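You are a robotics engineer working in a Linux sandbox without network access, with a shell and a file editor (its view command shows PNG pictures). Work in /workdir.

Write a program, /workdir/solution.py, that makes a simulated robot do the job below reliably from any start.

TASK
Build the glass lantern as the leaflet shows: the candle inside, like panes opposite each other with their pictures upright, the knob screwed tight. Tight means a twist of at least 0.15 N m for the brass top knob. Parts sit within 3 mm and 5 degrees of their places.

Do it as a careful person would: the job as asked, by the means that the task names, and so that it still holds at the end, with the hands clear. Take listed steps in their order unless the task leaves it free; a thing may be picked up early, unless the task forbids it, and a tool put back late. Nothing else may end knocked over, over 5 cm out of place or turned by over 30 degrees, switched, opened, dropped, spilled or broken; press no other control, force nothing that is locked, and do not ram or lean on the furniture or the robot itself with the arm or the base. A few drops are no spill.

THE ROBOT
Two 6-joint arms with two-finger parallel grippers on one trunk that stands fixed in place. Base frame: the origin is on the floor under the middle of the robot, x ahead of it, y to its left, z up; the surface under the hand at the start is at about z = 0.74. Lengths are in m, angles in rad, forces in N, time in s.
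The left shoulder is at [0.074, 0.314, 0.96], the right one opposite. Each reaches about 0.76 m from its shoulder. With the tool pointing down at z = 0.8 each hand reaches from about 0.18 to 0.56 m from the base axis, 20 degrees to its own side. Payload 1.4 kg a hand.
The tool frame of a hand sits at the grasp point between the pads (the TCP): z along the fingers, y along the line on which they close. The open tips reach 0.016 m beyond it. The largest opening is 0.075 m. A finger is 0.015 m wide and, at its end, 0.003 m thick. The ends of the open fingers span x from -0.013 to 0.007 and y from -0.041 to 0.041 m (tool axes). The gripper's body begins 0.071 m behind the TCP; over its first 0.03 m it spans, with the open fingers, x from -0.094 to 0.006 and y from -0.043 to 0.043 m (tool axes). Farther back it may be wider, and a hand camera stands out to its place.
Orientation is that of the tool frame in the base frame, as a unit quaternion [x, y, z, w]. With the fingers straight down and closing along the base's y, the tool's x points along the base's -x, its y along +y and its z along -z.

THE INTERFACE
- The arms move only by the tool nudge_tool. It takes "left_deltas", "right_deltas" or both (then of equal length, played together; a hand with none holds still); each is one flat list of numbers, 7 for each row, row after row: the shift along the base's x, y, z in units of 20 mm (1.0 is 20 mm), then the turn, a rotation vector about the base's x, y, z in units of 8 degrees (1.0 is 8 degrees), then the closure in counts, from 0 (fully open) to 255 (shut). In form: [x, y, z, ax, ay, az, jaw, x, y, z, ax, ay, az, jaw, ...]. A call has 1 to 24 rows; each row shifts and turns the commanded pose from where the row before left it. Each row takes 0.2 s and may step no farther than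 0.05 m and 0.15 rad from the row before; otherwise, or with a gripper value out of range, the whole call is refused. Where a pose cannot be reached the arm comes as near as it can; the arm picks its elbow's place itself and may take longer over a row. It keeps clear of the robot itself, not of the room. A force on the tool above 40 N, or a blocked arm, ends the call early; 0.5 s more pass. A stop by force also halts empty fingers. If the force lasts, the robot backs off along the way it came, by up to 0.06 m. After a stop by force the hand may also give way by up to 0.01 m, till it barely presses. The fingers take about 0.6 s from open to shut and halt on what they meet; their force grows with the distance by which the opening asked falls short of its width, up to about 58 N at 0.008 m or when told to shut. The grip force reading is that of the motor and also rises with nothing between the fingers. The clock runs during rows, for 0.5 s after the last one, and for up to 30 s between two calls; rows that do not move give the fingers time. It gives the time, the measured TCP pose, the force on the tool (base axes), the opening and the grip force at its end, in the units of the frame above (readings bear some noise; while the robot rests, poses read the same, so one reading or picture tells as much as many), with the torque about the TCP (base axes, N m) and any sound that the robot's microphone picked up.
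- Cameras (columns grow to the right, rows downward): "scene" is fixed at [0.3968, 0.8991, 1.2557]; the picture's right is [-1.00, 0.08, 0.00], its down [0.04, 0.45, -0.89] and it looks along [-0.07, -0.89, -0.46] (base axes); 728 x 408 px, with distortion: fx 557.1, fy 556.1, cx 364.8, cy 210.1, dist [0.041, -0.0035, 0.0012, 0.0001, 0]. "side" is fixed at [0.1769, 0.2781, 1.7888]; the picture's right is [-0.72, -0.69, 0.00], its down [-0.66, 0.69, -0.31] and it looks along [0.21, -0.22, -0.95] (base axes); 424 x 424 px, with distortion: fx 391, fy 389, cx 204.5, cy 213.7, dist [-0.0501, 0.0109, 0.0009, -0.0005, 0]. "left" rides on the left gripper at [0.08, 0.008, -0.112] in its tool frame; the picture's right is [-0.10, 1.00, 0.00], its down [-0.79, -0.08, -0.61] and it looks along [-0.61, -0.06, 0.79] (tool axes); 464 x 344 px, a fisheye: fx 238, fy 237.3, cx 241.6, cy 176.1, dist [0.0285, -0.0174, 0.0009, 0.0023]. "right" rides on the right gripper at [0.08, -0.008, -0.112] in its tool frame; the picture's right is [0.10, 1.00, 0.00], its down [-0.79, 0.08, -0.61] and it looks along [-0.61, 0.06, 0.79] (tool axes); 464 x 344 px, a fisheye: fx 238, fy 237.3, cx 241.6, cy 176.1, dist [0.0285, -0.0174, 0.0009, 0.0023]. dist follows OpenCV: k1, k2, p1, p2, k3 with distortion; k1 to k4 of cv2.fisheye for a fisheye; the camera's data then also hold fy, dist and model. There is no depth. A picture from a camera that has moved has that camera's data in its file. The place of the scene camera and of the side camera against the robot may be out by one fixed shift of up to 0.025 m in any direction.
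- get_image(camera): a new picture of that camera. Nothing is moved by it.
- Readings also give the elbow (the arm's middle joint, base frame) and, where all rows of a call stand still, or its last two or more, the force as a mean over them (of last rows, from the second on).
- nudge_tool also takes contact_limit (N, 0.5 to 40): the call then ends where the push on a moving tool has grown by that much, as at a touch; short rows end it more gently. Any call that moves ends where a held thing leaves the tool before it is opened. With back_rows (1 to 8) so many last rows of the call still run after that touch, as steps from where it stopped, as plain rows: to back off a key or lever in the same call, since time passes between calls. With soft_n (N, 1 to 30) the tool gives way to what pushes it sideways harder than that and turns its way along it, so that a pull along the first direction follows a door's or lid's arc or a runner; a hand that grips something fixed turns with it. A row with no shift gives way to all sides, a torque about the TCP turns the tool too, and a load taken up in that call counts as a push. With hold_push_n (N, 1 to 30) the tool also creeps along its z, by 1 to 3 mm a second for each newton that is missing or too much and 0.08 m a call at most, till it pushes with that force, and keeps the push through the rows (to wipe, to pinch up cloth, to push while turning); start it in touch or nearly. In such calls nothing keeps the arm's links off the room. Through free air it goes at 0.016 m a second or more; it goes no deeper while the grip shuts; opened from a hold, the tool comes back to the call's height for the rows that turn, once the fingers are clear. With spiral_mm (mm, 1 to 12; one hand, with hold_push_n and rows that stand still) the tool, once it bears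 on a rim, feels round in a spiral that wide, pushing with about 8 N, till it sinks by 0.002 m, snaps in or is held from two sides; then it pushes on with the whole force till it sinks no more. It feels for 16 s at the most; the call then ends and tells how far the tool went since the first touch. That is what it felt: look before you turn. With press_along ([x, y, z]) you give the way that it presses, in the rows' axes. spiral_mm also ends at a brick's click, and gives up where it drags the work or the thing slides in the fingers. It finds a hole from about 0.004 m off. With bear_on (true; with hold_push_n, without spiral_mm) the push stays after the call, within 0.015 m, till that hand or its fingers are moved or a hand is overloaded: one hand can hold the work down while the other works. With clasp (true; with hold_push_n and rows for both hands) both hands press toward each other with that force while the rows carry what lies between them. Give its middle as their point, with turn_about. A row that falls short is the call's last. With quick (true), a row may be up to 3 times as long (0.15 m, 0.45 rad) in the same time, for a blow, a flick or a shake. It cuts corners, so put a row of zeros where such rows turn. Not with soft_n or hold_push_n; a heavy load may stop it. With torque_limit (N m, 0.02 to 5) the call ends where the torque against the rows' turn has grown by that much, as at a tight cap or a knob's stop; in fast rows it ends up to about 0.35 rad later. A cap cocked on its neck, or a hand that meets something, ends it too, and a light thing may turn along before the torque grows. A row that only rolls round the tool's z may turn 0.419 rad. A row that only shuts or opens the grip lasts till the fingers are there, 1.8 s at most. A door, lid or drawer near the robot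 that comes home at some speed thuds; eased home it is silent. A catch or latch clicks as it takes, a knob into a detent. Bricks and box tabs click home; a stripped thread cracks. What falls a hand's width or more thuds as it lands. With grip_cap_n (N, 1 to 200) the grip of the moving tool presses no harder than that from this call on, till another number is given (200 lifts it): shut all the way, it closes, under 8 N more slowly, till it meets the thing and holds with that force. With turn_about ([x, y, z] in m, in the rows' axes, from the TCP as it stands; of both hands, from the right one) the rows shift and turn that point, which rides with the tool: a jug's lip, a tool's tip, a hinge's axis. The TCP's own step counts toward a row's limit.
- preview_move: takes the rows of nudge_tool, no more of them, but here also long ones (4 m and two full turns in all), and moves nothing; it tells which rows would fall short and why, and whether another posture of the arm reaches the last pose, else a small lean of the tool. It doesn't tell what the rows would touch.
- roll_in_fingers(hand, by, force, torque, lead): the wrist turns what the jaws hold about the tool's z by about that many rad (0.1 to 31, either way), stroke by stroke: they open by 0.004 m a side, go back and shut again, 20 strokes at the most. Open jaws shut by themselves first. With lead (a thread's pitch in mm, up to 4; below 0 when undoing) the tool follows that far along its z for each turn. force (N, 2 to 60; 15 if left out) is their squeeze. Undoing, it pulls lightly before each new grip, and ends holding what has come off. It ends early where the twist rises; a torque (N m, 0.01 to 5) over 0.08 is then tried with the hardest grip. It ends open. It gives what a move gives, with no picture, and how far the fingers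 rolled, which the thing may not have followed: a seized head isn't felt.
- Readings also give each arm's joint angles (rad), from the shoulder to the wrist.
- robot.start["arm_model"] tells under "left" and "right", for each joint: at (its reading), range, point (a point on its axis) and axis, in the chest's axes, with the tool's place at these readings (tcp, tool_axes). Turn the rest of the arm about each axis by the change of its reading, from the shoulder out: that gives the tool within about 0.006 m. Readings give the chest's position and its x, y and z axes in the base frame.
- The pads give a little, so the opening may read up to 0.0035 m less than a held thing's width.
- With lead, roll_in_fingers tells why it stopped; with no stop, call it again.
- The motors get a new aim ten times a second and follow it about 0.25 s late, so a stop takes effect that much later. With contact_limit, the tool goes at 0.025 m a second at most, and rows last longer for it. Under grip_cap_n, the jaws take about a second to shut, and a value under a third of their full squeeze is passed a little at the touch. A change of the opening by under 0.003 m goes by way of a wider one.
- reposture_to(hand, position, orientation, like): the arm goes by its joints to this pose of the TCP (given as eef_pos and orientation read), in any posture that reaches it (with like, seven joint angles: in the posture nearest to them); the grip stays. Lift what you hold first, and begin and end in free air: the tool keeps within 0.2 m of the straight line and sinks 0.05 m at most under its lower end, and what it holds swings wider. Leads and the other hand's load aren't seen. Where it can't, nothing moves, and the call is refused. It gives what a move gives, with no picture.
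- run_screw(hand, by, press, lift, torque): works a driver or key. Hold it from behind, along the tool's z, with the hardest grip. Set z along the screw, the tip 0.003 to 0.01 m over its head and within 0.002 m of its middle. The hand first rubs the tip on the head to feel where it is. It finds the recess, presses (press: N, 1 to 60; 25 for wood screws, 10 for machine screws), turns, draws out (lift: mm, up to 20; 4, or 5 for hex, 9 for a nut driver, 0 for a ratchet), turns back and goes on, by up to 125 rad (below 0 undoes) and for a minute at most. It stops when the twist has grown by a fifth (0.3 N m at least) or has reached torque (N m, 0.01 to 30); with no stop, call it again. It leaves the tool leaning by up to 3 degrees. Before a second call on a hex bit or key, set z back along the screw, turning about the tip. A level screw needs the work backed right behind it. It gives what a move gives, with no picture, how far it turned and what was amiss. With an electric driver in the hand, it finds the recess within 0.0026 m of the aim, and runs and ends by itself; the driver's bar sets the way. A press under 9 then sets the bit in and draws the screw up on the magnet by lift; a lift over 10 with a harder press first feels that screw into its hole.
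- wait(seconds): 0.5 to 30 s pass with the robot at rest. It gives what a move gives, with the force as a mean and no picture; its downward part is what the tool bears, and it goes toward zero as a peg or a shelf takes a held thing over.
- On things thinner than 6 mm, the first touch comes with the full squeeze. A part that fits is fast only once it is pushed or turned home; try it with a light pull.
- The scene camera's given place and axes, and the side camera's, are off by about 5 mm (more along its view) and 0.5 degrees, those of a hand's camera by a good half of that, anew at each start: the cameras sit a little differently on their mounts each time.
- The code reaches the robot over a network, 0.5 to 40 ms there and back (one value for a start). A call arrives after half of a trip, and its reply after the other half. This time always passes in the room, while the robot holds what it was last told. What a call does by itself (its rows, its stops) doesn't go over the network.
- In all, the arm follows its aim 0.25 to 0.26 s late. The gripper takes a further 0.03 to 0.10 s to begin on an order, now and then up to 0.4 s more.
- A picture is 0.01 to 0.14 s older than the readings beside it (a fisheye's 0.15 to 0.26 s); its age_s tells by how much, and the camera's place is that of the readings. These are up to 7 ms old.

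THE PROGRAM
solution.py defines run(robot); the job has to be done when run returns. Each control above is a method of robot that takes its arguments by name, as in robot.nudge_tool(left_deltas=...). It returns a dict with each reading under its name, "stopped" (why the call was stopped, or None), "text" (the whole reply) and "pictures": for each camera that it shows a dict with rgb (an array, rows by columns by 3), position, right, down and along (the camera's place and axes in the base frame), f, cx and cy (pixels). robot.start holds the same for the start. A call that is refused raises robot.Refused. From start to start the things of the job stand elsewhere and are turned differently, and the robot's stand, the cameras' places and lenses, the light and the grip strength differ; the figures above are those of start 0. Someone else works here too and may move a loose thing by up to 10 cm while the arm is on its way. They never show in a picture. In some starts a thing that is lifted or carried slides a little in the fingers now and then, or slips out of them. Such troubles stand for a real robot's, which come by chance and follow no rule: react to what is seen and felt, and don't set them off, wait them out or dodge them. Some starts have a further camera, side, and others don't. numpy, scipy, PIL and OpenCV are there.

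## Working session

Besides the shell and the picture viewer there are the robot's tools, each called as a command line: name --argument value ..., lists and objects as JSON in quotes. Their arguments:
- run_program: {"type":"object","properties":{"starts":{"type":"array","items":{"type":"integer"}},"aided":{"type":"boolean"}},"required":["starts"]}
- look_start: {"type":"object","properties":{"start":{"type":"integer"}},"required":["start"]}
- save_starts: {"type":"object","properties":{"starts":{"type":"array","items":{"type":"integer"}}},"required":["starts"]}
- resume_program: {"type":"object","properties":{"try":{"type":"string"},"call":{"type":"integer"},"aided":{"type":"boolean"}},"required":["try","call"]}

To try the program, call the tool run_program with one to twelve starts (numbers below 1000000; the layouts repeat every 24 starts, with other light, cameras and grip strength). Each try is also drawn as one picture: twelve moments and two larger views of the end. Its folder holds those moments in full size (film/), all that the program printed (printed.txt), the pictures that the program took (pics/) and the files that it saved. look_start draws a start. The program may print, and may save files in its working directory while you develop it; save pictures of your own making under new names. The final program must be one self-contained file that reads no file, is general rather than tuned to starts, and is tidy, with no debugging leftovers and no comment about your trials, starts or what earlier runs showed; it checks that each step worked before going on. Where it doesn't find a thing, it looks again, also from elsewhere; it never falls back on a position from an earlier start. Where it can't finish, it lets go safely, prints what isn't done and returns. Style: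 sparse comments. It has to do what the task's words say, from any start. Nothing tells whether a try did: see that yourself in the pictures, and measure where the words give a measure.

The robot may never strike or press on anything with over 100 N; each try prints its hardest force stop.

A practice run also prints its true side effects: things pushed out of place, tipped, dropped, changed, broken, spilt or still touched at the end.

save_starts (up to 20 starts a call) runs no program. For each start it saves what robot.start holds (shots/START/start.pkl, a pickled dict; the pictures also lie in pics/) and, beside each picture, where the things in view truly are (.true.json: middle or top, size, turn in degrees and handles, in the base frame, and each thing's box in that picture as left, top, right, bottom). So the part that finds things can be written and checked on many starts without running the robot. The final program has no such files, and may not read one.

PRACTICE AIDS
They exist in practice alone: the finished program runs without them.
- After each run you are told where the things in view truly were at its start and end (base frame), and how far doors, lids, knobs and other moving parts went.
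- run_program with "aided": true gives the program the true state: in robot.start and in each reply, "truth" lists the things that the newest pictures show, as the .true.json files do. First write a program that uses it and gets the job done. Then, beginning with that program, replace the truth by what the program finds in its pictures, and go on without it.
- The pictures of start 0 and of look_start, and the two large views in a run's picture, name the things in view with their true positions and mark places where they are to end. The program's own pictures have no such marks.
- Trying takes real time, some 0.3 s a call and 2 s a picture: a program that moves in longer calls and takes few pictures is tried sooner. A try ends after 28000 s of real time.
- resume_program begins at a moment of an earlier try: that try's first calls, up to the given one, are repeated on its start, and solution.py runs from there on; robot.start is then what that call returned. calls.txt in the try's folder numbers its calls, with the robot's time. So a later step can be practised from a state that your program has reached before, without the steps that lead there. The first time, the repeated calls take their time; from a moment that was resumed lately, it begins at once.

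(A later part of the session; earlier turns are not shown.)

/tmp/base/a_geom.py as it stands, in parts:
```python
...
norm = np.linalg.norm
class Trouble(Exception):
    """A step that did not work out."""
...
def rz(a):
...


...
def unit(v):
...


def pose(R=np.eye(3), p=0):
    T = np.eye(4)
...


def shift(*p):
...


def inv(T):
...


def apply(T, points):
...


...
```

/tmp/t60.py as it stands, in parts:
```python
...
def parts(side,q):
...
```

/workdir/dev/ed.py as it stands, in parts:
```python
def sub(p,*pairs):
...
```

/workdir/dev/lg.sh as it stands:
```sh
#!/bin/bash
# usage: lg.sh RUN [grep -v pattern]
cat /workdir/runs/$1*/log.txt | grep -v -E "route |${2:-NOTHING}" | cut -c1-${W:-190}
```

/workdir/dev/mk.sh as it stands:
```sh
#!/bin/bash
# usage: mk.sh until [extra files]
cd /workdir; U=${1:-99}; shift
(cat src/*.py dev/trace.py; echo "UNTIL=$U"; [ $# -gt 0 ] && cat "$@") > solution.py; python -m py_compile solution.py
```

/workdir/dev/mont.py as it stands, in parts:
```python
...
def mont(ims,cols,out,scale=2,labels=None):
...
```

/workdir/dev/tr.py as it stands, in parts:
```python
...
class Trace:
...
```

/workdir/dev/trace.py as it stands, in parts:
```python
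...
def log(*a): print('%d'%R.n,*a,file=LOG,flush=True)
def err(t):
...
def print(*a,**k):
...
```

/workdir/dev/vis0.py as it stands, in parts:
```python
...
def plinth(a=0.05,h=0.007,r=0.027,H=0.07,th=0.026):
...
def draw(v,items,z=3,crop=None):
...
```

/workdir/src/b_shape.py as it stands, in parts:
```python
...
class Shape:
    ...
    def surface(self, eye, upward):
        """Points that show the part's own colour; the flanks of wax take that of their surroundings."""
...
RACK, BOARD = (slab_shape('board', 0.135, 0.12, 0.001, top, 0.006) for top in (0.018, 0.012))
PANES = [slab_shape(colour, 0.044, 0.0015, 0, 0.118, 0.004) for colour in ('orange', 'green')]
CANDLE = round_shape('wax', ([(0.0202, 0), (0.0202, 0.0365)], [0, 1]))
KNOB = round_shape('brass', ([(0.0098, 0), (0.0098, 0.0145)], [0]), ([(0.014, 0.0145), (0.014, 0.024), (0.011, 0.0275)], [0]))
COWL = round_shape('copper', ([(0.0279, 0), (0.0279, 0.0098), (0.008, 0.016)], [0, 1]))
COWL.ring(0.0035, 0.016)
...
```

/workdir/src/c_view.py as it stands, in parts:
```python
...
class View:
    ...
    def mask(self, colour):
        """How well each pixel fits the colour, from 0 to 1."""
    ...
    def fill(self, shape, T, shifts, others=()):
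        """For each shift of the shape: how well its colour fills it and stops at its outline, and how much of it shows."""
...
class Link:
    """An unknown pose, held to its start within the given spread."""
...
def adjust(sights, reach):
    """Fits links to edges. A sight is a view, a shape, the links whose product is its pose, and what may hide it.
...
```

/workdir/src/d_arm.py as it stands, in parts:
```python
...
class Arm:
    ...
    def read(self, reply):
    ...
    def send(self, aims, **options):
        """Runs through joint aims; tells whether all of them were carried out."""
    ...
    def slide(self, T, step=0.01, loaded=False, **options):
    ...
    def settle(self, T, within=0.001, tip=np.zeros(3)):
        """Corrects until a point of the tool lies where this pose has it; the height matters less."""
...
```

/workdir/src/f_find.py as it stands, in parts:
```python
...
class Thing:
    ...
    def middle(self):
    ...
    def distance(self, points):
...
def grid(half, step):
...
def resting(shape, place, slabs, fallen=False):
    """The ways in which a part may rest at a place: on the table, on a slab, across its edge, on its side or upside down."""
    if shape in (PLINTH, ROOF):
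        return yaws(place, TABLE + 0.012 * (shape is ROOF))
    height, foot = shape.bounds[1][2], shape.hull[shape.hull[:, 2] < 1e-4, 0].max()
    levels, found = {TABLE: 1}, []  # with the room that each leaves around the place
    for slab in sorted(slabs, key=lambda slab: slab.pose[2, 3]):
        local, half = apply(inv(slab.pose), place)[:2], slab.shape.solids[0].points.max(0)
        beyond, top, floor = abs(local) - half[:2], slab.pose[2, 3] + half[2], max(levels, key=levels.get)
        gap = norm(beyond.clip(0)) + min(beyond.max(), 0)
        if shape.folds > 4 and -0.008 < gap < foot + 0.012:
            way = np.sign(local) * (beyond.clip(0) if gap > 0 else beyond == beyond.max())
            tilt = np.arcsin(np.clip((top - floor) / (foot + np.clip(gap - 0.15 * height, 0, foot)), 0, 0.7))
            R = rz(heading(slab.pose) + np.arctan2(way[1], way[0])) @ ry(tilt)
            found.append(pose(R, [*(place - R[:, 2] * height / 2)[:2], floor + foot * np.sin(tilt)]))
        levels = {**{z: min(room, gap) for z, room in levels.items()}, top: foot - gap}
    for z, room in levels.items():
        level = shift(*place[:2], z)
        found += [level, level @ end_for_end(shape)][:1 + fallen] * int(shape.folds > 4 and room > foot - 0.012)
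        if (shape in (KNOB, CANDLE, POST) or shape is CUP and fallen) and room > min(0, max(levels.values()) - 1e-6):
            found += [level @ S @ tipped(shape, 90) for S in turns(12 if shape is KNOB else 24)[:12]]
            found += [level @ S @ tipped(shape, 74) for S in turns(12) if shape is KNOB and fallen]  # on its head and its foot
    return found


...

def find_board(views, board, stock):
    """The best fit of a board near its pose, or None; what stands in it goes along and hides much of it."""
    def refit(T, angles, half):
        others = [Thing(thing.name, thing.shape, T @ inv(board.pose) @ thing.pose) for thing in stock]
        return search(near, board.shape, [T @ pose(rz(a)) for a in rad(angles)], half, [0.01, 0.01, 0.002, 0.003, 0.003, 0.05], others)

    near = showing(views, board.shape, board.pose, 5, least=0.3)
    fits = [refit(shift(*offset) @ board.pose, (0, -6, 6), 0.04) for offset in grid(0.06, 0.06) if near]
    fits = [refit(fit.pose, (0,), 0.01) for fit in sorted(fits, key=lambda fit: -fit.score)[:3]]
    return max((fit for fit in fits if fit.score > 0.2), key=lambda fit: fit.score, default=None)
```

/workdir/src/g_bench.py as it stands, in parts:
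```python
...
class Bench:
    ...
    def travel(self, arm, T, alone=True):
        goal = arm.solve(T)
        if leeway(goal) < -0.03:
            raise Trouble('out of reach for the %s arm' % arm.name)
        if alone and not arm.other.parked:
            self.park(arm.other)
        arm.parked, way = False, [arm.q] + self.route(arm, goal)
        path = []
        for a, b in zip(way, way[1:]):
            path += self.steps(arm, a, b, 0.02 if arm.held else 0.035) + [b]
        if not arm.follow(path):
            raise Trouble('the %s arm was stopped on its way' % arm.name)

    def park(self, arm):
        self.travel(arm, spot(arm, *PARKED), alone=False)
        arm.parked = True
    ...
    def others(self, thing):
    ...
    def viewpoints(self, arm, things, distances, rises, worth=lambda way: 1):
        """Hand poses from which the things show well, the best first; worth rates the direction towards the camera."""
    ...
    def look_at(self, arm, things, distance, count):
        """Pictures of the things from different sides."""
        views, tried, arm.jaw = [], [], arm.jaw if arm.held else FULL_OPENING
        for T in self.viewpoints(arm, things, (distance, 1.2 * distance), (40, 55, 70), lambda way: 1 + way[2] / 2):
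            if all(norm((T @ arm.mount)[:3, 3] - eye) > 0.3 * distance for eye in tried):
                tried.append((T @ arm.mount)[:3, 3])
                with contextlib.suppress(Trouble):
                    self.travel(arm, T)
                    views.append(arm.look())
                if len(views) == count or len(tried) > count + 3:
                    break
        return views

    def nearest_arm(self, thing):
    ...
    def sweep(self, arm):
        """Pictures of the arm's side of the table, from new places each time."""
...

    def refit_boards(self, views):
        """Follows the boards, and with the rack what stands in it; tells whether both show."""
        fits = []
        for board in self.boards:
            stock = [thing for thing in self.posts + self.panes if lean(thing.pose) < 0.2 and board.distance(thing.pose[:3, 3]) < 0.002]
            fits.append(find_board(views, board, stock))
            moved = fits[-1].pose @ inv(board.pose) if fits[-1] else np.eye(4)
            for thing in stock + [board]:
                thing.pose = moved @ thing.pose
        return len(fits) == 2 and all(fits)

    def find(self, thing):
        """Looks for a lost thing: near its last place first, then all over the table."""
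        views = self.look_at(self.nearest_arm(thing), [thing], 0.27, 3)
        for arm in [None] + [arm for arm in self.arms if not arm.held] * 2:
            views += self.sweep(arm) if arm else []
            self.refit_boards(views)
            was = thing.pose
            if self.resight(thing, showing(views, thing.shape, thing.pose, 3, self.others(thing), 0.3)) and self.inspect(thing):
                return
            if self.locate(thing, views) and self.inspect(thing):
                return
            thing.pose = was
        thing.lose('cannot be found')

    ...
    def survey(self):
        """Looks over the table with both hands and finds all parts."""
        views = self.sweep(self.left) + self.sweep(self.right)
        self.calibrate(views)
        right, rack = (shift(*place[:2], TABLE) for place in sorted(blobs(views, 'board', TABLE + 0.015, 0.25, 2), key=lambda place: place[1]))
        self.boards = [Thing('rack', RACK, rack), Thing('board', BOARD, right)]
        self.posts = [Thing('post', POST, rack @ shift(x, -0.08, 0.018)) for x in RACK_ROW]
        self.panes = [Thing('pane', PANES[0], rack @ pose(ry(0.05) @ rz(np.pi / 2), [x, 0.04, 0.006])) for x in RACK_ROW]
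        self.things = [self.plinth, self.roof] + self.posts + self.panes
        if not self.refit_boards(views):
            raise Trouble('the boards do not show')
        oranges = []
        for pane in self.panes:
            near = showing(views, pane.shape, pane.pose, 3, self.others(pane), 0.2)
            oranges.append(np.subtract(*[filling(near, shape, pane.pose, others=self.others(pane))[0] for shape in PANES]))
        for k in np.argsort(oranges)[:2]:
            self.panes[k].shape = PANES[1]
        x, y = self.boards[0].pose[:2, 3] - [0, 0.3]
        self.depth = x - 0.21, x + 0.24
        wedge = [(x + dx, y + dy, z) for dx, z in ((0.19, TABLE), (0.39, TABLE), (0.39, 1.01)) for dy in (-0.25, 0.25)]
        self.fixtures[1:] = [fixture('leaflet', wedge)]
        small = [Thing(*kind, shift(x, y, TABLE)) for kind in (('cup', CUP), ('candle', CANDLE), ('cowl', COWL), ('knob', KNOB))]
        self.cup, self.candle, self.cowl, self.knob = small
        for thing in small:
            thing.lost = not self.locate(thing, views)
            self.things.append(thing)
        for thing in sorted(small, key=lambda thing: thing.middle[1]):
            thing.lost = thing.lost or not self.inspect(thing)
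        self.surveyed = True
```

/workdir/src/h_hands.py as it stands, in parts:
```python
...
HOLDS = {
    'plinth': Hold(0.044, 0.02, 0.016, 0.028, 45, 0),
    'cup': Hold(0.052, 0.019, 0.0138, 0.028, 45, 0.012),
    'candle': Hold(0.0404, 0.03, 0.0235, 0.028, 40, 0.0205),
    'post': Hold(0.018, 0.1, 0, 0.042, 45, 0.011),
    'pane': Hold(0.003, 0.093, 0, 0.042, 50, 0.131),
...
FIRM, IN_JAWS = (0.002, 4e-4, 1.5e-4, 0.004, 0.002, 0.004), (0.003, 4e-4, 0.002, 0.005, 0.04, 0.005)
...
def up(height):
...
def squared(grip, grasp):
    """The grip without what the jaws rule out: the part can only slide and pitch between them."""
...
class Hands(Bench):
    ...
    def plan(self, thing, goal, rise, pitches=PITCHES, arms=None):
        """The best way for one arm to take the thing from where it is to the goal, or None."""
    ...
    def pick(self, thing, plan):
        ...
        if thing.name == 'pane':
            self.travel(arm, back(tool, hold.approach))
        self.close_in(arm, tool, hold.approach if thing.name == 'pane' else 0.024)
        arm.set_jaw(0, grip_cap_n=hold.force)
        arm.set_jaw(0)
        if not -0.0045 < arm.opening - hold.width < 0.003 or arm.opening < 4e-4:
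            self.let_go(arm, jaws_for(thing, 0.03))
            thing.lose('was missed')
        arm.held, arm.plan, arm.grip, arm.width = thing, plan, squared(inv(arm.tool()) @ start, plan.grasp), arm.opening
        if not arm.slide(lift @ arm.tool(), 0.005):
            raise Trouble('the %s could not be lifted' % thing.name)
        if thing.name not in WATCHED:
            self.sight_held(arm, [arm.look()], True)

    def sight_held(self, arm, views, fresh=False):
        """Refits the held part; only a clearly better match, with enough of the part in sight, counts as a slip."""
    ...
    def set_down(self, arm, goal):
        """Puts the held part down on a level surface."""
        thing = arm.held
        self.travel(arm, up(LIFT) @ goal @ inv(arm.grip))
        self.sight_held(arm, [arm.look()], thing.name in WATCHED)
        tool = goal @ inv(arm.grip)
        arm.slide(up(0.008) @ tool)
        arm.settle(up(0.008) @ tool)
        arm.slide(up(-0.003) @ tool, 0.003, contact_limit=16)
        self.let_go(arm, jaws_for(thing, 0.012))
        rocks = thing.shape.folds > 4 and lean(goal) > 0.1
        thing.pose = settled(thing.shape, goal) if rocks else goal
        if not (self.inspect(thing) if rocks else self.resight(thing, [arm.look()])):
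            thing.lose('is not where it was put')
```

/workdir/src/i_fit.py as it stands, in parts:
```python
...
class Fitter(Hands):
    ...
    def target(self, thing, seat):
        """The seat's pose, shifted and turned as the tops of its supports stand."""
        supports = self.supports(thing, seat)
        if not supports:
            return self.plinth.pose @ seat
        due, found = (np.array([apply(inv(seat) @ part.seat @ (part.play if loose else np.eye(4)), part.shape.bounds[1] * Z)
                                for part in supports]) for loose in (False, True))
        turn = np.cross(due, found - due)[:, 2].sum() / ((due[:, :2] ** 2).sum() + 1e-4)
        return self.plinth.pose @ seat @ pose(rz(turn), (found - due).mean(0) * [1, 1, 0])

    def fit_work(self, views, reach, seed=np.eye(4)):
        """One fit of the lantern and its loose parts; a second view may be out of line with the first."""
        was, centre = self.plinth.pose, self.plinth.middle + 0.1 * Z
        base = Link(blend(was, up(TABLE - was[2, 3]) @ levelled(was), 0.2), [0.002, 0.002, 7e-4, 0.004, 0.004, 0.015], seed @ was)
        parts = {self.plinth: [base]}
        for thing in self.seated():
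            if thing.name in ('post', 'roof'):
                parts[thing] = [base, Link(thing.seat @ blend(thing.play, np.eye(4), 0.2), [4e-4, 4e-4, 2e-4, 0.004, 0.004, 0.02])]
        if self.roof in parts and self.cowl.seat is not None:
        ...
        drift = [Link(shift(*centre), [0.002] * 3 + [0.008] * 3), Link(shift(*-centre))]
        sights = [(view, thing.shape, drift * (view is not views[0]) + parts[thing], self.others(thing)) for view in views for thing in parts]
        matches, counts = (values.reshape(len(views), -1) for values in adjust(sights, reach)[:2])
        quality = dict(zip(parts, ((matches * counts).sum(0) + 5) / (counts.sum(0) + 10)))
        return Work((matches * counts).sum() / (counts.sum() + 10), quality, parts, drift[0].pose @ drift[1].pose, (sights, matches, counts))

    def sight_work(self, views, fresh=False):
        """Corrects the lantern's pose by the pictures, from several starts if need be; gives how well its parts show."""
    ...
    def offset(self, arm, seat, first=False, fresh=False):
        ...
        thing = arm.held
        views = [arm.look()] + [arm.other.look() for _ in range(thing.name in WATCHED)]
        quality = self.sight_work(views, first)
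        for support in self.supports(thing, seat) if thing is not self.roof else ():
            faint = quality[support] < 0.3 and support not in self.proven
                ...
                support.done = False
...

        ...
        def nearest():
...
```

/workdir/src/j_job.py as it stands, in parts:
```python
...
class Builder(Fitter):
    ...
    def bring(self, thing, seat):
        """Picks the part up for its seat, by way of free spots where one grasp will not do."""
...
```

```bash
cd /workdir; export OMP_NUM_THREADS=1; RUNS="041_start84 041_start85 041_start95 041_start82 041_start78 041_start73 041_start79 041_start77 041_start74 037_start68 037_start69 037_start70 037_start72 037_start65 037_start66"; (K=roof python dev/replay.py $RUNS > /tmp/r0.txt 2>&1 &); sleep 8; python - <<'E'
exec(open('/workdir/dev/ed.py').read())
sub('src/f_find.py',("if shape.folds > 4 and -0.008 < gap < foot + 0.012:","if shape.folds > 4 and shape is not KNOB and -0.008 < gap < foot + 0.012:"),
("def find_board(views, board, stock):","def find_board(views, board, stock, least):"),("if fit.score > 0.2), key","if fit.score > least), key"))
sub('src/g_bench.py',("""            raise Trouble('the %s arm was stopped on its way' % arm.name)
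""","""            raise Trouble('the %s arm was stopped on its way' % arm.name)
        if norm(arm.q - goal) > 0.025:  # it may still be on its way
            arm.send([arm.aim] * 4)
"""),("def refit_boards(self, views):","def refit_boards(self, views, least):"),("find_board(views, board, stock))","find_board(views, board, stock, least))"),
("if not self.refit_boards(views):","if not self.refit_boards(views, 0.15):"),
("""        views = self.look_at(self.nearest_arm(thing), [thing], 0.27, 3)
        for arm in [None] + [arm for arm in self.arms if not arm.held] * 2:
            views += self.sweep(arm) if arm else []
            self.refit_boards(views)
""","""        nearest = self.nearest_arm(thing)
        for arm in [None] + [arm for arm in (nearest, nearest.other) if not arm.held] * 2:
            views = self.sweep(arm) if arm else self.look_at(nearest, [thing], 0.27, 3)
            if arm or thing.name in ('post', 'pane'):
                self.refit_boards(views, 0.4)
"""))
sub('src/i_fit.py',("""        sights = [(view, thing.shape, drift * (view is not views[0]) + parts[thing], self.others(thing)) for view in views for thing in parts]
        matches, counts = (values.reshape(len(views), -1) for values in adjust(sights, reach)[:2])
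""","""        tie = {self.roof: [Link(self.roof.pose, IN_JAWS)]} if views[0].arm.held is self.roof else {}  # held, it hides most of the lantern
        sights = [(view, thing.shape, drift * (view is not views[0]) + links, self.others(thing))
                  for view in views for thing, links in (parts | tie).items()]
        matches, counts = (values.reshape(len(views), -1)[:, :len(parts)] for values in adjust(sights, reach)[:2])
"""),("""        quality = self.sight_work(views, first)
""","""        if first and thing is self.roof:
            self.sight_held(arm, views[:1], True)
        quality = self.sight_work(views, first)
"""))
E
K=roof python dev/replay.py $RUNS > /tmp/r1.txt 2>&1; sleep 5; cat /tmp/r0.txt /tmp/r1.txt; K=roof V=1 python dev/replay.py 041_start84 | cut -c1-150 | head -14
```

```text
roof 15 rms of medians [1.51 0.67 0.55] rms all [2.9  0.95 0.96] worst [('84', 501, array([6.3, 2.9, 2.5])), ('69', 494, array([2.9, 1.2, 1.2]))]
roof 15 rms of medians [0.69 0.71 0.77] rms all [0.85 0.9  0.74] worst [('95', 516, array([1. , 0.6, 2.4])), ('82', 492, array([3.5, 1.6, 1.7]))]
501 roof True off [-1.17  0.42 42.53] [-0.28  0.23 -0.89] err [-1.38 -1.91 -0.47] g [-0.02  0.5  -0.25] [ 0.14 -0.06  0.09] m0.77
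505 roof True off [ 0.38  0.25 16.56] [0.25 0.24 0.56] err [-0.84 -2.09 -0.44] g [-0.05  0.48 -0.33] [0.24 0.09 0.12] m0.80
508 roof False off [ 0.77  0.52 11.33] [0.22 0.11 1.24] err [ 0.35 -1.12  0.33] g [-0.05  0.48 -0.33] [0.24 0.09 0.12] m0.80
511 roof True off [ 0.06 -0.29 19.31] [ 0.36 -0.12  1.05] err [-0.2  -0.92  0.31] g [-0.04  0.46 -0.28] [ 0.25 -0.03  0.1 ] m0.80
514 roof True off [ 1.73 -0.57 16.78] [-0.07  0.02  1.51] err [-0.69 -1.46 -0.22] g [-0.05  0.44 -0.29] [0.28 0.04 0.12] m0.81
517 roof False off [ 1.67  0.44 11.52] [ 0.11 -0.45  1.64] err [-0.31 -0.89 -0.48] g [-0.05  0.44 -0.29] [0.28 0.04 0.12] m0.81
520 roof True off [ 2.03  0.92 19.46] [-0.2  -0.27  1.4 ] err [-0.92 -0.94 -0.54] g [-0.01  0.46 -0.29] [ 0.23 -0.07  0.1 ] m0.81
523 roof True off [-0.07  0.96 15.97] [-0.05 -0.02  1.41] err [-0.95 -1.5  -0.03] g [-0.02  0.47 -0.29] [ 0.2  -0.05  0.11] m0.81
526 roof True off [ 0.65 -1.41 16.21] [0.13 0.28 2.6 ] err [-1.48 -1.53 -0.79] g [-0.02  0.47 -0.31] [ 0.2  -0.05  0.12] m0.80
529 roof True off [ 3.35 -1.88 16.78] [0.81 0.28 2.51] err [-0.39 -0.89 -0.22] g [-0.04  0.47 -0.29] [ 0.25 -0.02  0.13] m0.80
532 roof False off [ 4.96 -3.48 11.29] [ 0.42 -0.09  2.57] err [-0.85 -0.93  0.29] g [-0.04  0.47 -0.29] [ 0.25 -0.02  0.13] m0.80
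535 roof False off [ 4.29 -3.79 11.3 ] [ 0.93 -0.22  2.17] err [ 0.21 -1.06 -0.7 ] g [-0.04  0.47 -0.29] [ 0.25 -0.02  0.13] m0.80
538 roof True off [ 2.11 -3.35 19.6 ] [0.55 1.04 1.97] err [-1.27 -1.27 -0.41] g [-0.22  0.39 -0.25] [0.12 0.38 0.13] m0.81
545 roof True off [ 5.59 -1.64 17.13] [0.54 0.78 2.38] err [-1.11 -0.83  0.13] g [-0.23  0.39 -0.25] [0.12 0.43 0.12] m0.79
```

```bash
cd /workdir; export OMP_NUM_THREADS=1; X="
_sw=Builder.sight_work
def sw(s,*a):
    q=_sw(s,*a);M,C=s.debug[1:];print('   ',(M*100).astype(int).tolist(),C.tolist(),[(apply(t.play,.12*Z)[:2]*1e3).round(1).tolist()+[round(np.degrees(heading(t.play)))] for t in s.seated() if t.name=='post']);return q
Builder.sight_work=sw
" K=roof V=1 python dev/replay.py 041_start82 041_start84 | cut -c1-190 | head -36; python - <<'E'
import sys
sys.argv=['x'];exec(open('/workdir/dev/tr.py').read())
t=Trace('041_start84')
for c in (502,512,527,539): print([(x['centre'],x['tilt']) for x in t.V[c]['truth'] if 'post' in x['name'] or 'plinth' in x['name']])
E
```

```text
    [[0, 0, 92, 85, 0], [81, 74, 60, 30, 45]] [[0, 0, 79, 57, 0], [109, 165, 129, 46, 131]] [[0.9, -0.7, 2], [-1.6, -0.4, 0], [-0.6, -0.1, 0], [-0.4, -0.5, 2]]
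492 roof True off [-3.28  0.21 42.68] [-0.64  0.67 -0.11] err [0.2  1.21 1.68] g [-0.67 -0.09 -0.32] [-0.03 -0.05 -0.3 ] m0.77
    [[0, 0, 87, 93, 0], [82, 75, 60, 0, 40]] [[0, 0, 85, 52, 0], [108, 155, 122, 0, 91]] [[0.9, -1.4, 1], [-1.2, -0.9, 0], [-0.3, -0.0, 0], [-0.4, -0.7, 2]]
497 roof True off [-0.68  1.63 15.28] [-0.25 -0.02  0.33] err [-0.64  1.51 -0.72] g [-0.65 -0.1  -0.37] [ 0.02 -0.03 -0.28] m0.79
    [[0, 0, 88, 95, 0], [80, 75, 66, 0, 38]] [[0, 0, 84, 51, 0], [108, 155, 119, 0, 90]] [[0.8, -1.7, 2], [-1.0, -1.2, 0], [0.1, -0.1, -1], [-0.4, -0.7, 2]]
507 roof True off [-0.31  0.26 14.85] [ 0.32  0.06 -0.02] err [-0.78  1.1  -0.15] g [-0.67 -0.1  -0.33] [ 0.05 -0.06 -0.24] m0.79
    [[0, 0, 86, 39, 0], [82, 79, 69, 0, 36]] [[0, 0, 81, 55, 0], [107, 152, 114, 0, 80]] [[1.4, -1.4, 2], [-0.6, -1.1, 1], [-0.7, 1.1, 1], [-0.4, -0.7, 2]]
510 roof False off [-1.75 -1.92  8.02] [ 0.44 -0.62 -0.65] err [-3.49 -1.57  0.02] g [-0.67 -0.1  -0.33] [ 0.05 -0.06 -0.24] m0.79
    [[0, 0, 90, 98, 0], [81, 80, 69, 0, 34]] [[0, 0, 74, 32, 0], [108, 130, 95, 0, 76]] [[1.4, -1.1, 1], [-0.9, -1.1, 0], [0.1, -0.0, 0], [-0.4, -0.7, 2]]
513 roof False off [0.28 0.79 1.13] [ 0.25 -0.45 -0.04] err [-0.73  0.59  0.13] g [-0.67 -0.1  -0.33] [ 0.05 -0.06 -0.24] m0.79
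    [[69, 0, 84, 49, 0], [89, 69, 69, 30, 35]] [[30, 0, 86, 88, 0], [120, 169, 129, 49, 132]] [[0.0, -0.1, -2], [-0.3, 0.0, 0], [-1.3, 1.3, -2], [0.5, 0.1, -3]]
501 roof True off [-1.17  0.42 42.53] [-0.28  0.23 -0.89] err [-1.38 -1.91 -0.47] g [-0.02  0.5  -0.25] [ 0.14 -0.06  0.09] m0.77
    [[67, 0, 82, 64, 0], [90, 74, 64, 0, 37]] [[35, 0, 86, 69, 0], [117, 164, 125, 0, 107]] [[0.6, -0.2, -1], [-0.3, 0.2, 0], [-2.0, 1.1, -5], [0.5, 0.1, -3]]
505 roof True off [ 0.38  0.25 16.56] [0.25 0.24 0.56] err [-0.84 -2.09 -0.44] g [-0.05  0.48 -0.33] [0.24 0.09 0.12] m0.80
    [[70, 0, 83, 59, 0], [89, 73, 63, 0, 40]] [[38, 0, 76, 65, 0], [117, 159, 120, 0, 95]] [[0.7, -0.1, -2], [-0.5, 0.1, 0], [-1.6, 0.7, -5], [-0.3, 0.3, -1]]
508 roof False off [ 0.77  0.52 11.33] [0.22 0.11 1.24] err [ 0.35 -1.12  0.33] g [-0.05  0.48 -0.33] [0.24 0.09 0.12] m0.80
    [[73, 0, 80, 62, 0], [89, 73, 63, 0, 40]] [[35, 0, 81, 70, 0], [117, 169, 130, 0, 111]] [[1.0, -0.5, -1], [-0.4, 0.1, 0], [-2.3, 1.3, -5], [-0.5, 0.4, 0]]
511 roof True off [ 0.06 -0.29 19.31] [ 0.36 -0.12  1.05] err [-0.2  -0.92  0.31] g [-0.04  0.46 -0.28] [ 0.25 -0.03  0.1 ] m0.80
    [[66, 0, 81, 64, 0], [90, 74, 62, 0, 31]] [[34, 0, 81, 71, 0], [117, 161, 123, 0, 91]] [[1.3, -0.7, -1], [-0.4, 0.1, 0], [-2.5, 1.3, -5], [-0.5, 0.4, 0]]
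514 roof True off [ 1.73 -0.57 16.78] [-0.07  0.02  1.51] err [-0.69 -1.46 -0.22] g [-0.05  0.44 -0.29] [0.28 0.04 0.12] m0.81
    [[72, 0, 79, 63, 0], [89, 73, 62, 0, 35]] [[34, 0, 76, 65, 0], [117, 159, 120, 0, 80]] [[1.2, -0.3, -1], [-0.5, -0.6, 0], [-1.9, 0.5, -5], [-0.5, 0.4, 0]]
517 roof False off [ 1.67  0.44 11.52] [ 0.11 -0.45  1.64] err [-0.31 -0.89 -0.48] g [-0.05  0.44 -0.29] [0.28 0.04 0.12] m0.81
    [[64, 0, 85, 58, 0], [89, 74, 64, 0, 34]] [[31, 0, 91, 82, 0], [117, 169, 130, 0, 96]] [[1.2, -0.6, -1], [0.1, -0.3, 0], [-2.7, 1.1, -5], [-0.5, 0.4, 0]]
520 roof True off [ 2.03  0.92 19.46] [-0.2  -0.27  1.4 ] err [-0.92 -0.94 -0.54] g [-0.01  0.46 -0.29] [ 0.23 -0.07  0.1 ] m0.81
    [[58, 0, 77, 64, 0], [89, 74, 64, 0, 33]] [[40, 0, 76, 67, 0], [117, 159, 122, 0, 89]] [[1.3, -0.7, -1], [0.0, -0.3, 0], [-2.6, 1.3, -5], [-0.5, 0.4, 0]]
523 roof True off [-0.07  0.96 15.97] [-0.05 -0.02  1.41] err [-0.95 -1.5  -0.03] g [-0.02  0.47 -0.29] [ 0.2  -0.05  0.11] m0.81
    [[60, 0, 75, 59, 0], [88, 75, 62, 0, 31]] [[42, 0, 81, 74, 0], [117, 162, 130, 0, 88]] [[1.4, -0.9, -1], [-0.1, -0.3, 0], [-2.6, 1.5, -5], [-0.5, 0.4, 0]]
526 roof True off [ 0.65 -1.41 16.21] [0.13 0.28 2.6 ] err [-1.48 -1.53 -0.79] g [-0.02  0.47 -0.31] [ 0.2  -0.05  0.12] m0.80
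    [[60, 0, 75, 62, 0], [88, 73, 61, 0, 33]] [[33, 0, 84, 76, 0], [117, 162, 130, 0, 83]] [[1.5, -0.8, -1], [0.0, -0.3, 0], [-2.6, 1.6, -5], [-0.5, 0.4, 0]]
529 roof True off [ 3.35 -1.88 16.78] [0.81 0.28 2.51] err [-0.39 -0.89 -0.22] g [-0.04  0.47 -0.29] [ 0.25 -0.02  0.13] m0.80
    [[65, 0, 70, 61, 0], [89, 74, 61, 0, 30]] [[32, 0, 83, 76, 0], [117, 159, 120, 0, 74]] [[1.2, -0.6, -1], [0.3, -0.5, 0], [-2.2, 0.9, -5], [-0.5, 0.4, 0]]
532 roof False off [ 4.96 -3.48 11.29] [ 0.42 -0.09  2.57] err [-0.85 -0.93  0.29] g [-0.04  0.47 -0.29] [ 0.25 -0.02  0.13] m0.80
    [[70, 0, 69, 59, 0], [87, 74, 66, 0, 34]] [[32, 0, 81, 73, 0], [117, 159, 120, 0, 78]] [[1.1, -0.1, -1], [-0.1, -1.6, 0], [-1.6, 0.0, -6], [-0.5, 0.4, 0]]
535 roof False off [ 4.29 -3.79 11.3 ] [ 0.93 -0.22  2.17] err [ 0.21 -1.06 -0.7 ] g [-0.04  0.47 -0.29] [ 0.25 -0.02  0.13] m0.80
    [[65, 0, 62, 51, 0], [89, 70, 65, 0, 37]] [[38, 0, 91, 86, 0], [116, 169, 136, 0, 96]] [[1.2, -0.6, -1], [0.3, -0.7, 0], [-2.6, 0.8, -5], [-0.5, 0.4, 0]]
538 roof True off [ 2.11 -3.35 19.6 ] [0.55 1.04 1.97] err [-1.27 -1.27 -0.41] g [-0.22  0.39 -0.25] [0.12 0.38 0.13] m0.81
[([0.326, 0.046, 0.753], 0), ([0.361, 0.107, 0.826], 0), ([0.265, 0.081, 0.826], 0), ([0.29, -0.016, 0.826], 0), ([0.387, 0.011, 0.826], 0)]
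[([0.326, 0.046, 0.753], 0), ([0.361, 0.107, 0.826], 0), ([0.265, 0.081, 0.826], 0), ([0.29, -0.016, 0.826], 0), ([0.387, 0.011, 0.826], 0)]
[([0.326, 0.046, 0.753], 0), ([0.361, 0.107, 0.826], 0), ([0.265, 0.081, 0.826], 0), ([0.29, -0.016, 0.826], 0), ([0.387, 0.011, 0.826], 0)]
[([0.326, 0.046, 0.753], 0), ([0.361, 0.107, 0.826], 0), ([0.265, 0.081, 0.826], 0), ([0.29, -0.016, 0.826], 0), ([0.387, 0.01, 0.826], 0)]
```

```bash
cd /workdir; export OMP_NUM_THREADS=1; python - <<'E'
exec(open('/workdir/dev/ed.py').read())
sub('src/i_fit.py',("""        turn = np.cross(due, found - due)[:, 2].sum() / ((due[:, :2] ** 2).sum() + 1e-4)
        return self.plinth.pose @ seat @ pose(rz(turn), (found - due).mean(0) * [1, 1, 0])""","""        turn = np.median(np.cross(due, found - due)[:, 2] / ((due[:, :2] ** 2).sum(1) + 5e-5))
        return self.plinth.pose @ seat @ pose(rz(turn), np.median(found - due, 0) * [1, 1, 0])"""))
sub('src/h_hands.py',("""        arm.held, arm.plan, arm.grip, arm.width = thing, plan, squared(inv(arm.tool()) @ start, plan.grasp), arm.opening
""","""        arm.held, arm.grip, arm.width = thing, squared(inv(arm.tool()) @ start, plan.grasp), arm.opening
        arm.plan = plan._replace(start=arm.tool() @ arm.grip)
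"""),('''        """Puts the held part down on a level surface."""
        thing = arm.held
''','''        """Puts the held part down on a level surface, or into the rack, where it feels for its slot."""
        thing, racked = arm.held, self.boards[0].distance(goal[:3, 3])[0] < 0.003
'''),("""        tool = goal @ inv(arm.grip)
        arm.slide(up(0.008) @ tool)
        arm.settle(up(0.008) @ tool)
        arm.slide(up(-0.003) @ tool, 0.003, contact_limit=16)
""","""        for aside in sorted(grid(0.003 * racked, 0.0015), key=norm):
            tool, hover = shift(*aside) @ goal @ inv(arm.grip), up(0.017 if racked else 0.008)
            arm.slide(hover @ tool, 0.01, aside.any())
            arm.settle(hover @ tool)
            arm.slide(up(-0.003) @ tool, 0.003, contact_limit=16)
            if (arm.tool() - tool)[2, 3] < 0.006:
                break
"""))
E
cat > dev/x5.py <<'E'


_fit_in=Builder.fit_in
def fit_in(s,thing,seat):
    if thing.name in('post','pane') and not getattr(thing,'tested',0):
        thing.tested=1;plan=s.bring(thing,seat);arm=plan.arm
        s.travel(arm,up(HOLDS[thing.name].entry+.03)@plan.end@inv(arm.grip));s.set_down(arm,arm.plan.start);log('PUT BACK',err(thing))
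    _fit_in(s,thing,seat)
Builder.fit_in=fit_in
E
dev/mk.sh 10 dev/x5.py; grep STEP runs/041_start85/log.txt | head -8
```

```text
54 STEP 0 done; resume at call 53 clock 109 cpu 16
94 STEP 1 done; resume at call 93 clock 195 cpu 11
123 STEP 2 done; resume at call 122 clock 233 cpu 1
163 STEP 3 done; resume at call 162 clock 273 cpu 2
212 STEP 4 done; resume at call 210 clock 331 cpu 4
255 STEP 5 done; resume at call 253 clock 385 cpu 4
288 STEP 6 done; resume at call 286 clock 431 cpu 3
321 STEP 7 done; resume at call 319 clock 477 cpu 3
```

resume_program --try "041_start85" --call 253 --aided true

```text
start 85: the program ran to its end; ended at 1395 s after 512 calls; force stops 0; side effects: none; picture: runs/042_start85/film.png
truly, at the start (base frame, m): lantern plinth middle [0.511, -0.003, 0.753], turned 32.0 degrees; grooved post middle [0.402, 0.19, 0.818], turned -90.0 degrees; grooved post middle [0.466, 0.19, 0.818], turned -90.0 degrees; grooved post middle [0.53, 0.19, 0.818], turned -90.0 degrees; grooved post middle [0.594, 0.19, 0.818], turned -90.0 degrees; sand dollar pane middle [0.469, 0.31, 0.805], turned -90.0 degrees; starfish pane middle [0.405, 0.31, 0.805], turned -90.0 degrees; starfish pane middle [0.533, 0.31, 0.805], turned -90.0 degrees; sand dollar pane middle [0.597, 0.31, 0.805], turned -90.0 degrees; brass candle cup middle [0.347, -0.11, 0.752], turned 173.0 degrees; stub candle middle [0.509, -0.286, 0.77], turned 28.0 degrees; lantern roof middle [0.626, -0.425, 0.781], turned 16.0 degrees; copper cowl middle [0.536, -0.169, 0.748], turned 167.0 degrees; brass top knob middle [0.354, -0.184, 0.754], turned 155.0 degrees; roof board middle [0.498, -0.33, 0.746], turned -90.0 degrees; pane board middle [0.498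, 0.27, 0.749], turned -90.0 degrees
truly, at the end (base frame, m): lantern plinth middle [0.384, 0.032, 0.753], turned 15.0 degrees; grooved post middle [0.419, 0.093, 0.826], turned -165.0 degrees; grooved post middle [0.323, 0.067, 0.826], turned -165.0 degrees; grooved post middle [0.349, -0.029, 0.826], turned -165.0 degrees; grooved post middle [0.445, -0.003, 0.826], turned -165.0 degrees; sand dollar pane middle [0.471, 0.31, 0.805], turned -90.0 degrees; starfish pane middle [0.399, 0.311, 0.805], turned -90.0 degrees; starfish pane middle [0.535, 0.31, 0.805], turned -90.0 degrees; sand dollar pane middle [0.599, 0.31, 0.805], turned -90.0 degrees; brass candle cup middle [0.385, 0.032, 0.766], turned -142.0 degrees; stub candle middle [0.387, 0.032, 0.776], turned 87.0 degrees; lantern roof middle [0.626, -0.425, 0.781], turned 16.0 degrees; copper cowl middle [0.536, -0.169, 0.748], turned 167.0 degrees; brass top knob middle [0.354, -0.184, 0.754], turned 155.0 degrees; roof board middle [0.498, -0.33, 0.746], turned -90.0 degrees; pane board middle [0.498, 0.27, 0.749], turned -90.0 degrees
Trying again: the pane is not where it was put.
Trying again: the pane cannot be found.
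Trying again: the pane cannot be found.
Trying again: the pane cannot be found.
FAILED 8 the pane and all steps after it, as the pane cannot be found
```

```bash
cd /workdir; W=170 dev/lg.sh 042_start85 "slide|  work" | head -60
```

```text
253 RESUMED /workdir/runs/041_start85/state6.pkl 0.0
253  pick post left cost 0.71 pitch -10 lean 0
256   resight post True m0.89 f0.79 n116 err[-0.5 2.4 0.4] t0/0 0.1s
258   resight post True m0.83 f0.70 n111 err[0.2 2.6 0.5] t0/0 0.1s
270   held post m83 n105 g[-3.4 0.1 104.9][0.3 -10.2 -0.1] op17.2 err[0.3 2.6 0.1] t1/0
276   resight post True m0.86 f0.80 n116 err[-1.2 -0.0 0.6] t0/0 0.1s
276   set down at [530.2 193.9 758.5]
276 PUT BACK err[-1.2 -0.0 0.6] t0/0
276  pick post left cost 0.72 pitch -10 lean 0
278   resight post True m0.91 f0.80 n116 err[-2.3 0.7 0.6] t0/0 0.1s
280   resight post True m0.85 f0.76 n116 err[-0.5 1.8 0.7] t0/0 0.1s
290  insert post
306  inserted [1.2 0.2 -0.1][-0.2 0.1 -0.2] F [-0.1 -1.1  3.2]
310   misfit post m0.78 n276 [1.2 0.3 0.3][-0.2 -0.0 0.7] true [0.5 0.1 -0.0] t0
310 STEP 6 done; resume at call 308 clock 463 cpu 3
310  pick post left cost 0.95 pitch -20 lean 0
314   resight post True m0.90 f0.90 n116 err[-1.8 2.0 0.8] t0/0 0.1s
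316   resight post True m0.92 f0.88 n116 err[-2.1 3.1 0.8] t0/0 0.1s
331   held post m77 n109 g[-2.0 -0.2 106.5][-0.1 -20.2 -0.0] op17.1 err[-4.6 4.0 2.7] t0/0
341   resight post True m0.93 f0.90 n116 err[-2.5 0.8 0.8] t0/0 0.1s
341   set down at [591.9 193.0 758.8]
341 PUT BACK err[-2.5 0.8 0.8] t0/0
341  pick post left cost 0.99 pitch -20 lean 0
343   resight post True m0.87 f0.90 n116 err[1.2 1.2 0.9] t0/0 0.1s
346   resight post True m0.93 f0.88 n116 err[-1.4 3.3 1.0] t0/0 0.1s
352  insert post
375  inserted [0.0 -0.5 0.4][-0.1 -0.3 -0.1] F [ 0.6 -1.4  2.8]
379   misfit post m0.76 n263 [-0.3 -0.5 0.7][-0.1 -0.1 0.2] true [-0.1 -0.0 -0.3] t0
379 STEP 7 done; resume at call 377 clock 552 cpu 4
379  pick pane left cost 0.89 pitch -10 lean 0
383   resight pane True m0.91 f0.67 n113 err[0.5 2.3 -0.2] t5/6 0.1s
395   held pane m74 n80 g[-16.1 0.1 98.2][-0.2 -9.8 0.1] op2.1 err[-0.0 1.3 0.3] t0/0
401   resight pane False m0.70 f0.28 n83 err[2.6 1.5 0.1] t0/3 0.1s
401 TROUBLE Trying again: the pane is not where it was put.
408   resight pane True m0.76 f0.56 n326 err[1.0 1.2 -0.7] t3/3 0.1s
413   resight pane False m0.59 f0.05 n220 err[1.0 1.2 -0.7] t3/3 0.1s
413   locate pane False 3 err[1.0 1.2 -0.7] t3/3 0.0s
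428   resight pane True m0.78 f0.50 n262 err[-0.7 2.0 -0.5] t2/3 0.1s
434   resight pane False m0.59 f0.07 n226 err[-0.7 2.0 -0.5] t2/3 0.1s
434   locate pane False 7 err[-0.7 2.0 -0.5] t2/3 0.1s
453   resight pane False m0.63 f0.15 n378 err[3.2 2.4 1.0] t0/3 0.1s
453   locate pane False 8 err[3.2 2.4 1.0] t0/3 0.1s
470   resight pane True m0.79 f0.41 n378 err[-1.5 0.5 0.1] t2/3 0.2s
475   resight pane False m0.74 f0.04 n226 err[-1.5 0.5 0.1] t2/3 0.2s
475   locate pane False 8 err[-1.5 0.5 0.1] t2/3 0.1s
492   resight pane False m0.59 f0.11 n378 err[4.5 -0.4 1.7] t0/3 0.2s
492   locate pane False 8 err[4.5 -0.4 1.7] t0/3 0.1s
492 TROUBLE Trying again: the pane cannot be found.
499   resight pane True m0.75 f0.57 n326 err[0.4 2.2 -0.4] t3/3 0.1s
504   resight pane False m0.59 f0.05 n200 err[0.4 2.2 -0.4] t3/3 0.1s
504   locate pane False 3 err[0.4 2.2 -0.4] t3/3 0.0s
520   resight pane True m0.84 f0.37 n353 err[-1.4 1.8 1.4] t2/3 0.2s
526   resight pane False m0.53 f0.06 n209 err[-1.4 1.8 1.4] t2/3 0.2s
526   locate pane False 7 err[-1.4 1.8 1.4] t2/3 0.1s
543   resight pane False m0.63 f0.17 n357 err[2.8 -3.0 4.4] t1/3 0.2s
543   locate pane False 7 err[2.8 -3.0 4.4] t1/3 0.1s
559   resight pane True m0.81 f0.33 n303 err[-1.9 0.1 -0.4] t2/3 0.1s
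565   resight pane False m0.58 f0.05 n207 err[-1.9 0.1 -0.4] t2/3 0.1s
565   locate pane False 7 err[-1.9 0.1 -0.4] t2/3 0.1s
583   resight pane False m0.60 f0.17 n326 err[1.1 -1.7 3.6] t1/3 0.2s
```

```bash
cd /workdir; export OMP_NUM_THREADS=1; cat > /tmp/z.py <<'E'
import sys
sys.argv=['x'];exec(open('/workdir/dev/tr.py').read())
t=Trace('042_start85');ims=[];C=[c for c in sorted(t.V) if 400<=c<=413];print(C)
for c in C:
    v=t.view(c);p=min((x for x in v.things if x.name=='pane'),key=lambda x:x.middle[0]);O=[x for x in v.things if x is not p and x.name!='board']
    print(c,v.fill(p.shape,p.pose,np.zeros((1,3)),O),unit(apply(inv(p.pose),v.eye)-p.shape.middle))
    ims.append(draw(v,[(p.shape,p.pose,(0,255,0),O)],1))
for c in C: ims.append(cv2.cvtColor((t.view(c).mask(p.shape.colour)*255).astype(np.uint8),cv2.COLOR_GRAY2BGR))
mont([ims[i] for i in (0,1,4,5,6,7,10,11)],4,'/workdir/v/a.png',1,[str(C[i]) for i in (0,1,4,5)]*2)
E
python /tmp/z.py
```

```text
[401, 404, 406, 408, 410, 413]
401 (array([0.17]), array([0.78])) [-0.57  0.03  0.82]
404 (array([0.]), array([0.92])) [0.35 0.01 0.94]
406 (array([0.56]), array([0.74])) [0.19 0.29 0.94]
408 (array([0.51]), array([0.75])) [-0.12  0.32  0.94]
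410 (array([0.01]), array([0.89])) [ 0.33 -0.04  0.94]
413 (array([0.]), array([0.69])) [-0.37 -0.07  0.93]
```

View /workdir/v/a.png

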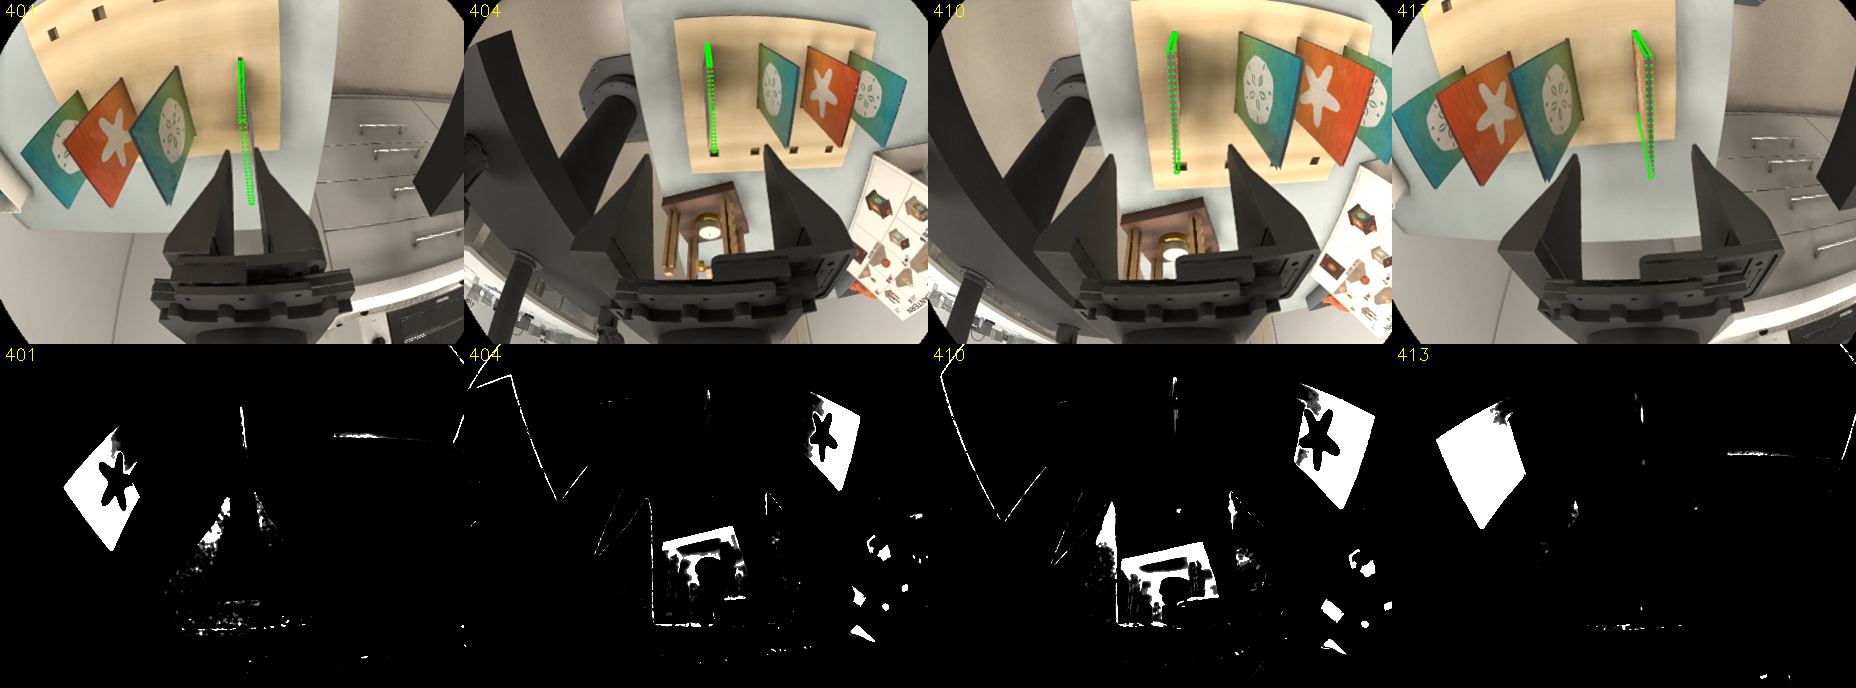

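```bash
cd /workdir; export OMP_NUM_THREADS=1; python - <<'E'
exec(open('/workdir/dev/ed.py').read())
sub('src/b_shape.py',("""for colour in ('orange', 'green')]
""","""for colour in ('orange', 'green')]
for glass in PANES:  # their rims are grey
    glass.skin = glass.skin[glass.skin[:, 4] != 0]
"""))
sub('src/g_bench.py',("""        for T in self.viewpoints(arm, things, (distance, 1.2 * distance), (40, 55, 70), lambda way: 1 + way[2] / 2):
""","""        worth = (lambda way: abs(way @ things[0].pose[:3, 1])) if things[0].name == 'pane' else (lambda way: 1 + way[2] / 2)
        for T in self.viewpoints(arm, things, (distance, 1.2 * distance), (40, 55, 70), worth):
"""))
E
dev/mk.sh 12 dev/x5.py
```

```text
(no output)
```

resume_program --try "041_start85" --call 319 --aided true

```text
start 85: the program ran to its end; ended at 1111 s after 415 calls; force stops 0; side effects: none; picture: runs/043_start85/film.png
truly, at the start (base frame, m): lantern plinth middle [0.511, -0.003, 0.753], turned 32.0 degrees; grooved post middle [0.402, 0.19, 0.818], turned -90.0 degrees; grooved post middle [0.466, 0.19, 0.818], turned -90.0 degrees; grooved post middle [0.53, 0.19, 0.818], turned -90.0 degrees; grooved post middle [0.594, 0.19, 0.818], turned -90.0 degrees; sand dollar pane middle [0.469, 0.31, 0.805], turned -90.0 degrees; starfish pane middle [0.405, 0.31, 0.805], turned -90.0 degrees; starfish pane middle [0.533, 0.31, 0.805], turned -90.0 degrees; sand dollar pane middle [0.597, 0.31, 0.805], turned -90.0 degrees; brass candle cup middle [0.347, -0.11, 0.752], turned 173.0 degrees; stub candle middle [0.509, -0.286, 0.77], turned 28.0 degrees; lantern roof middle [0.626, -0.425, 0.781], turned 16.0 degrees; copper cowl middle [0.536, -0.169,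 0.748], turned 167.0 degrees; brass top knob middle [0.354, -0.184, 0.754], turned 155.0 degrees; roof board middle [0.498, -0.33, 0.746], turned -90.0 degrees; pane board middle [0.498, 0.27, 0.749], turned -90.0 degrees
truly, at the end (base frame, m): lantern plinth middle [0.384, 0.032, 0.753], turned 15.0 degrees; grooved post middle [0.42, 0.093, 0.826], turned -164.0 degrees; grooved post middle [0.323, 0.067, 0.826], turned -164.0 degrees; grooved post middle [0.349, -0.029, 0.826], turned -166.0 degrees; grooved post middle [0.445, -0.003, 0.826], turned -165.0 degrees; sand dollar pane middle [0.502, 0.311, 0.803], turned -90.0 degrees; starfish pane middle [0.372, 0.08, 0.825], turned -165.0 degrees; starfish pane middle [0.536, 0.311, 0.805], turned -90.0 degrees; sand dollar pane middle [0.6, 0.31, 0.805], turned -90.0 degrees; brass candle cup middle [0.385, 0.032, 0.766], turned -142.0 degrees; stub candle middle [0.387, 0.032, 0.776], turned 87.0 degrees; lantern roof middle [0.626, -0.425, 0.781], turned 16.0 degrees; copper cowl middle [0.536, -0.169, 0.748], turned 167.0 degrees; brass top knob middle [0.354, -0.184, 0.754], turned 155.0 degrees; roof board middle [0.498, -0.33, 0.746], turned -90.0 degrees; pane board middle [0.499, 0.271, 0.749], turned -90.0 degrees
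Trying again: the pane is not where it was.
Trying again: the pane was missed.
Trying again: the pane was missed.
Trying again: the pane was missed.
FAILED 9 the pane and all steps after it, as the pane was missed
```

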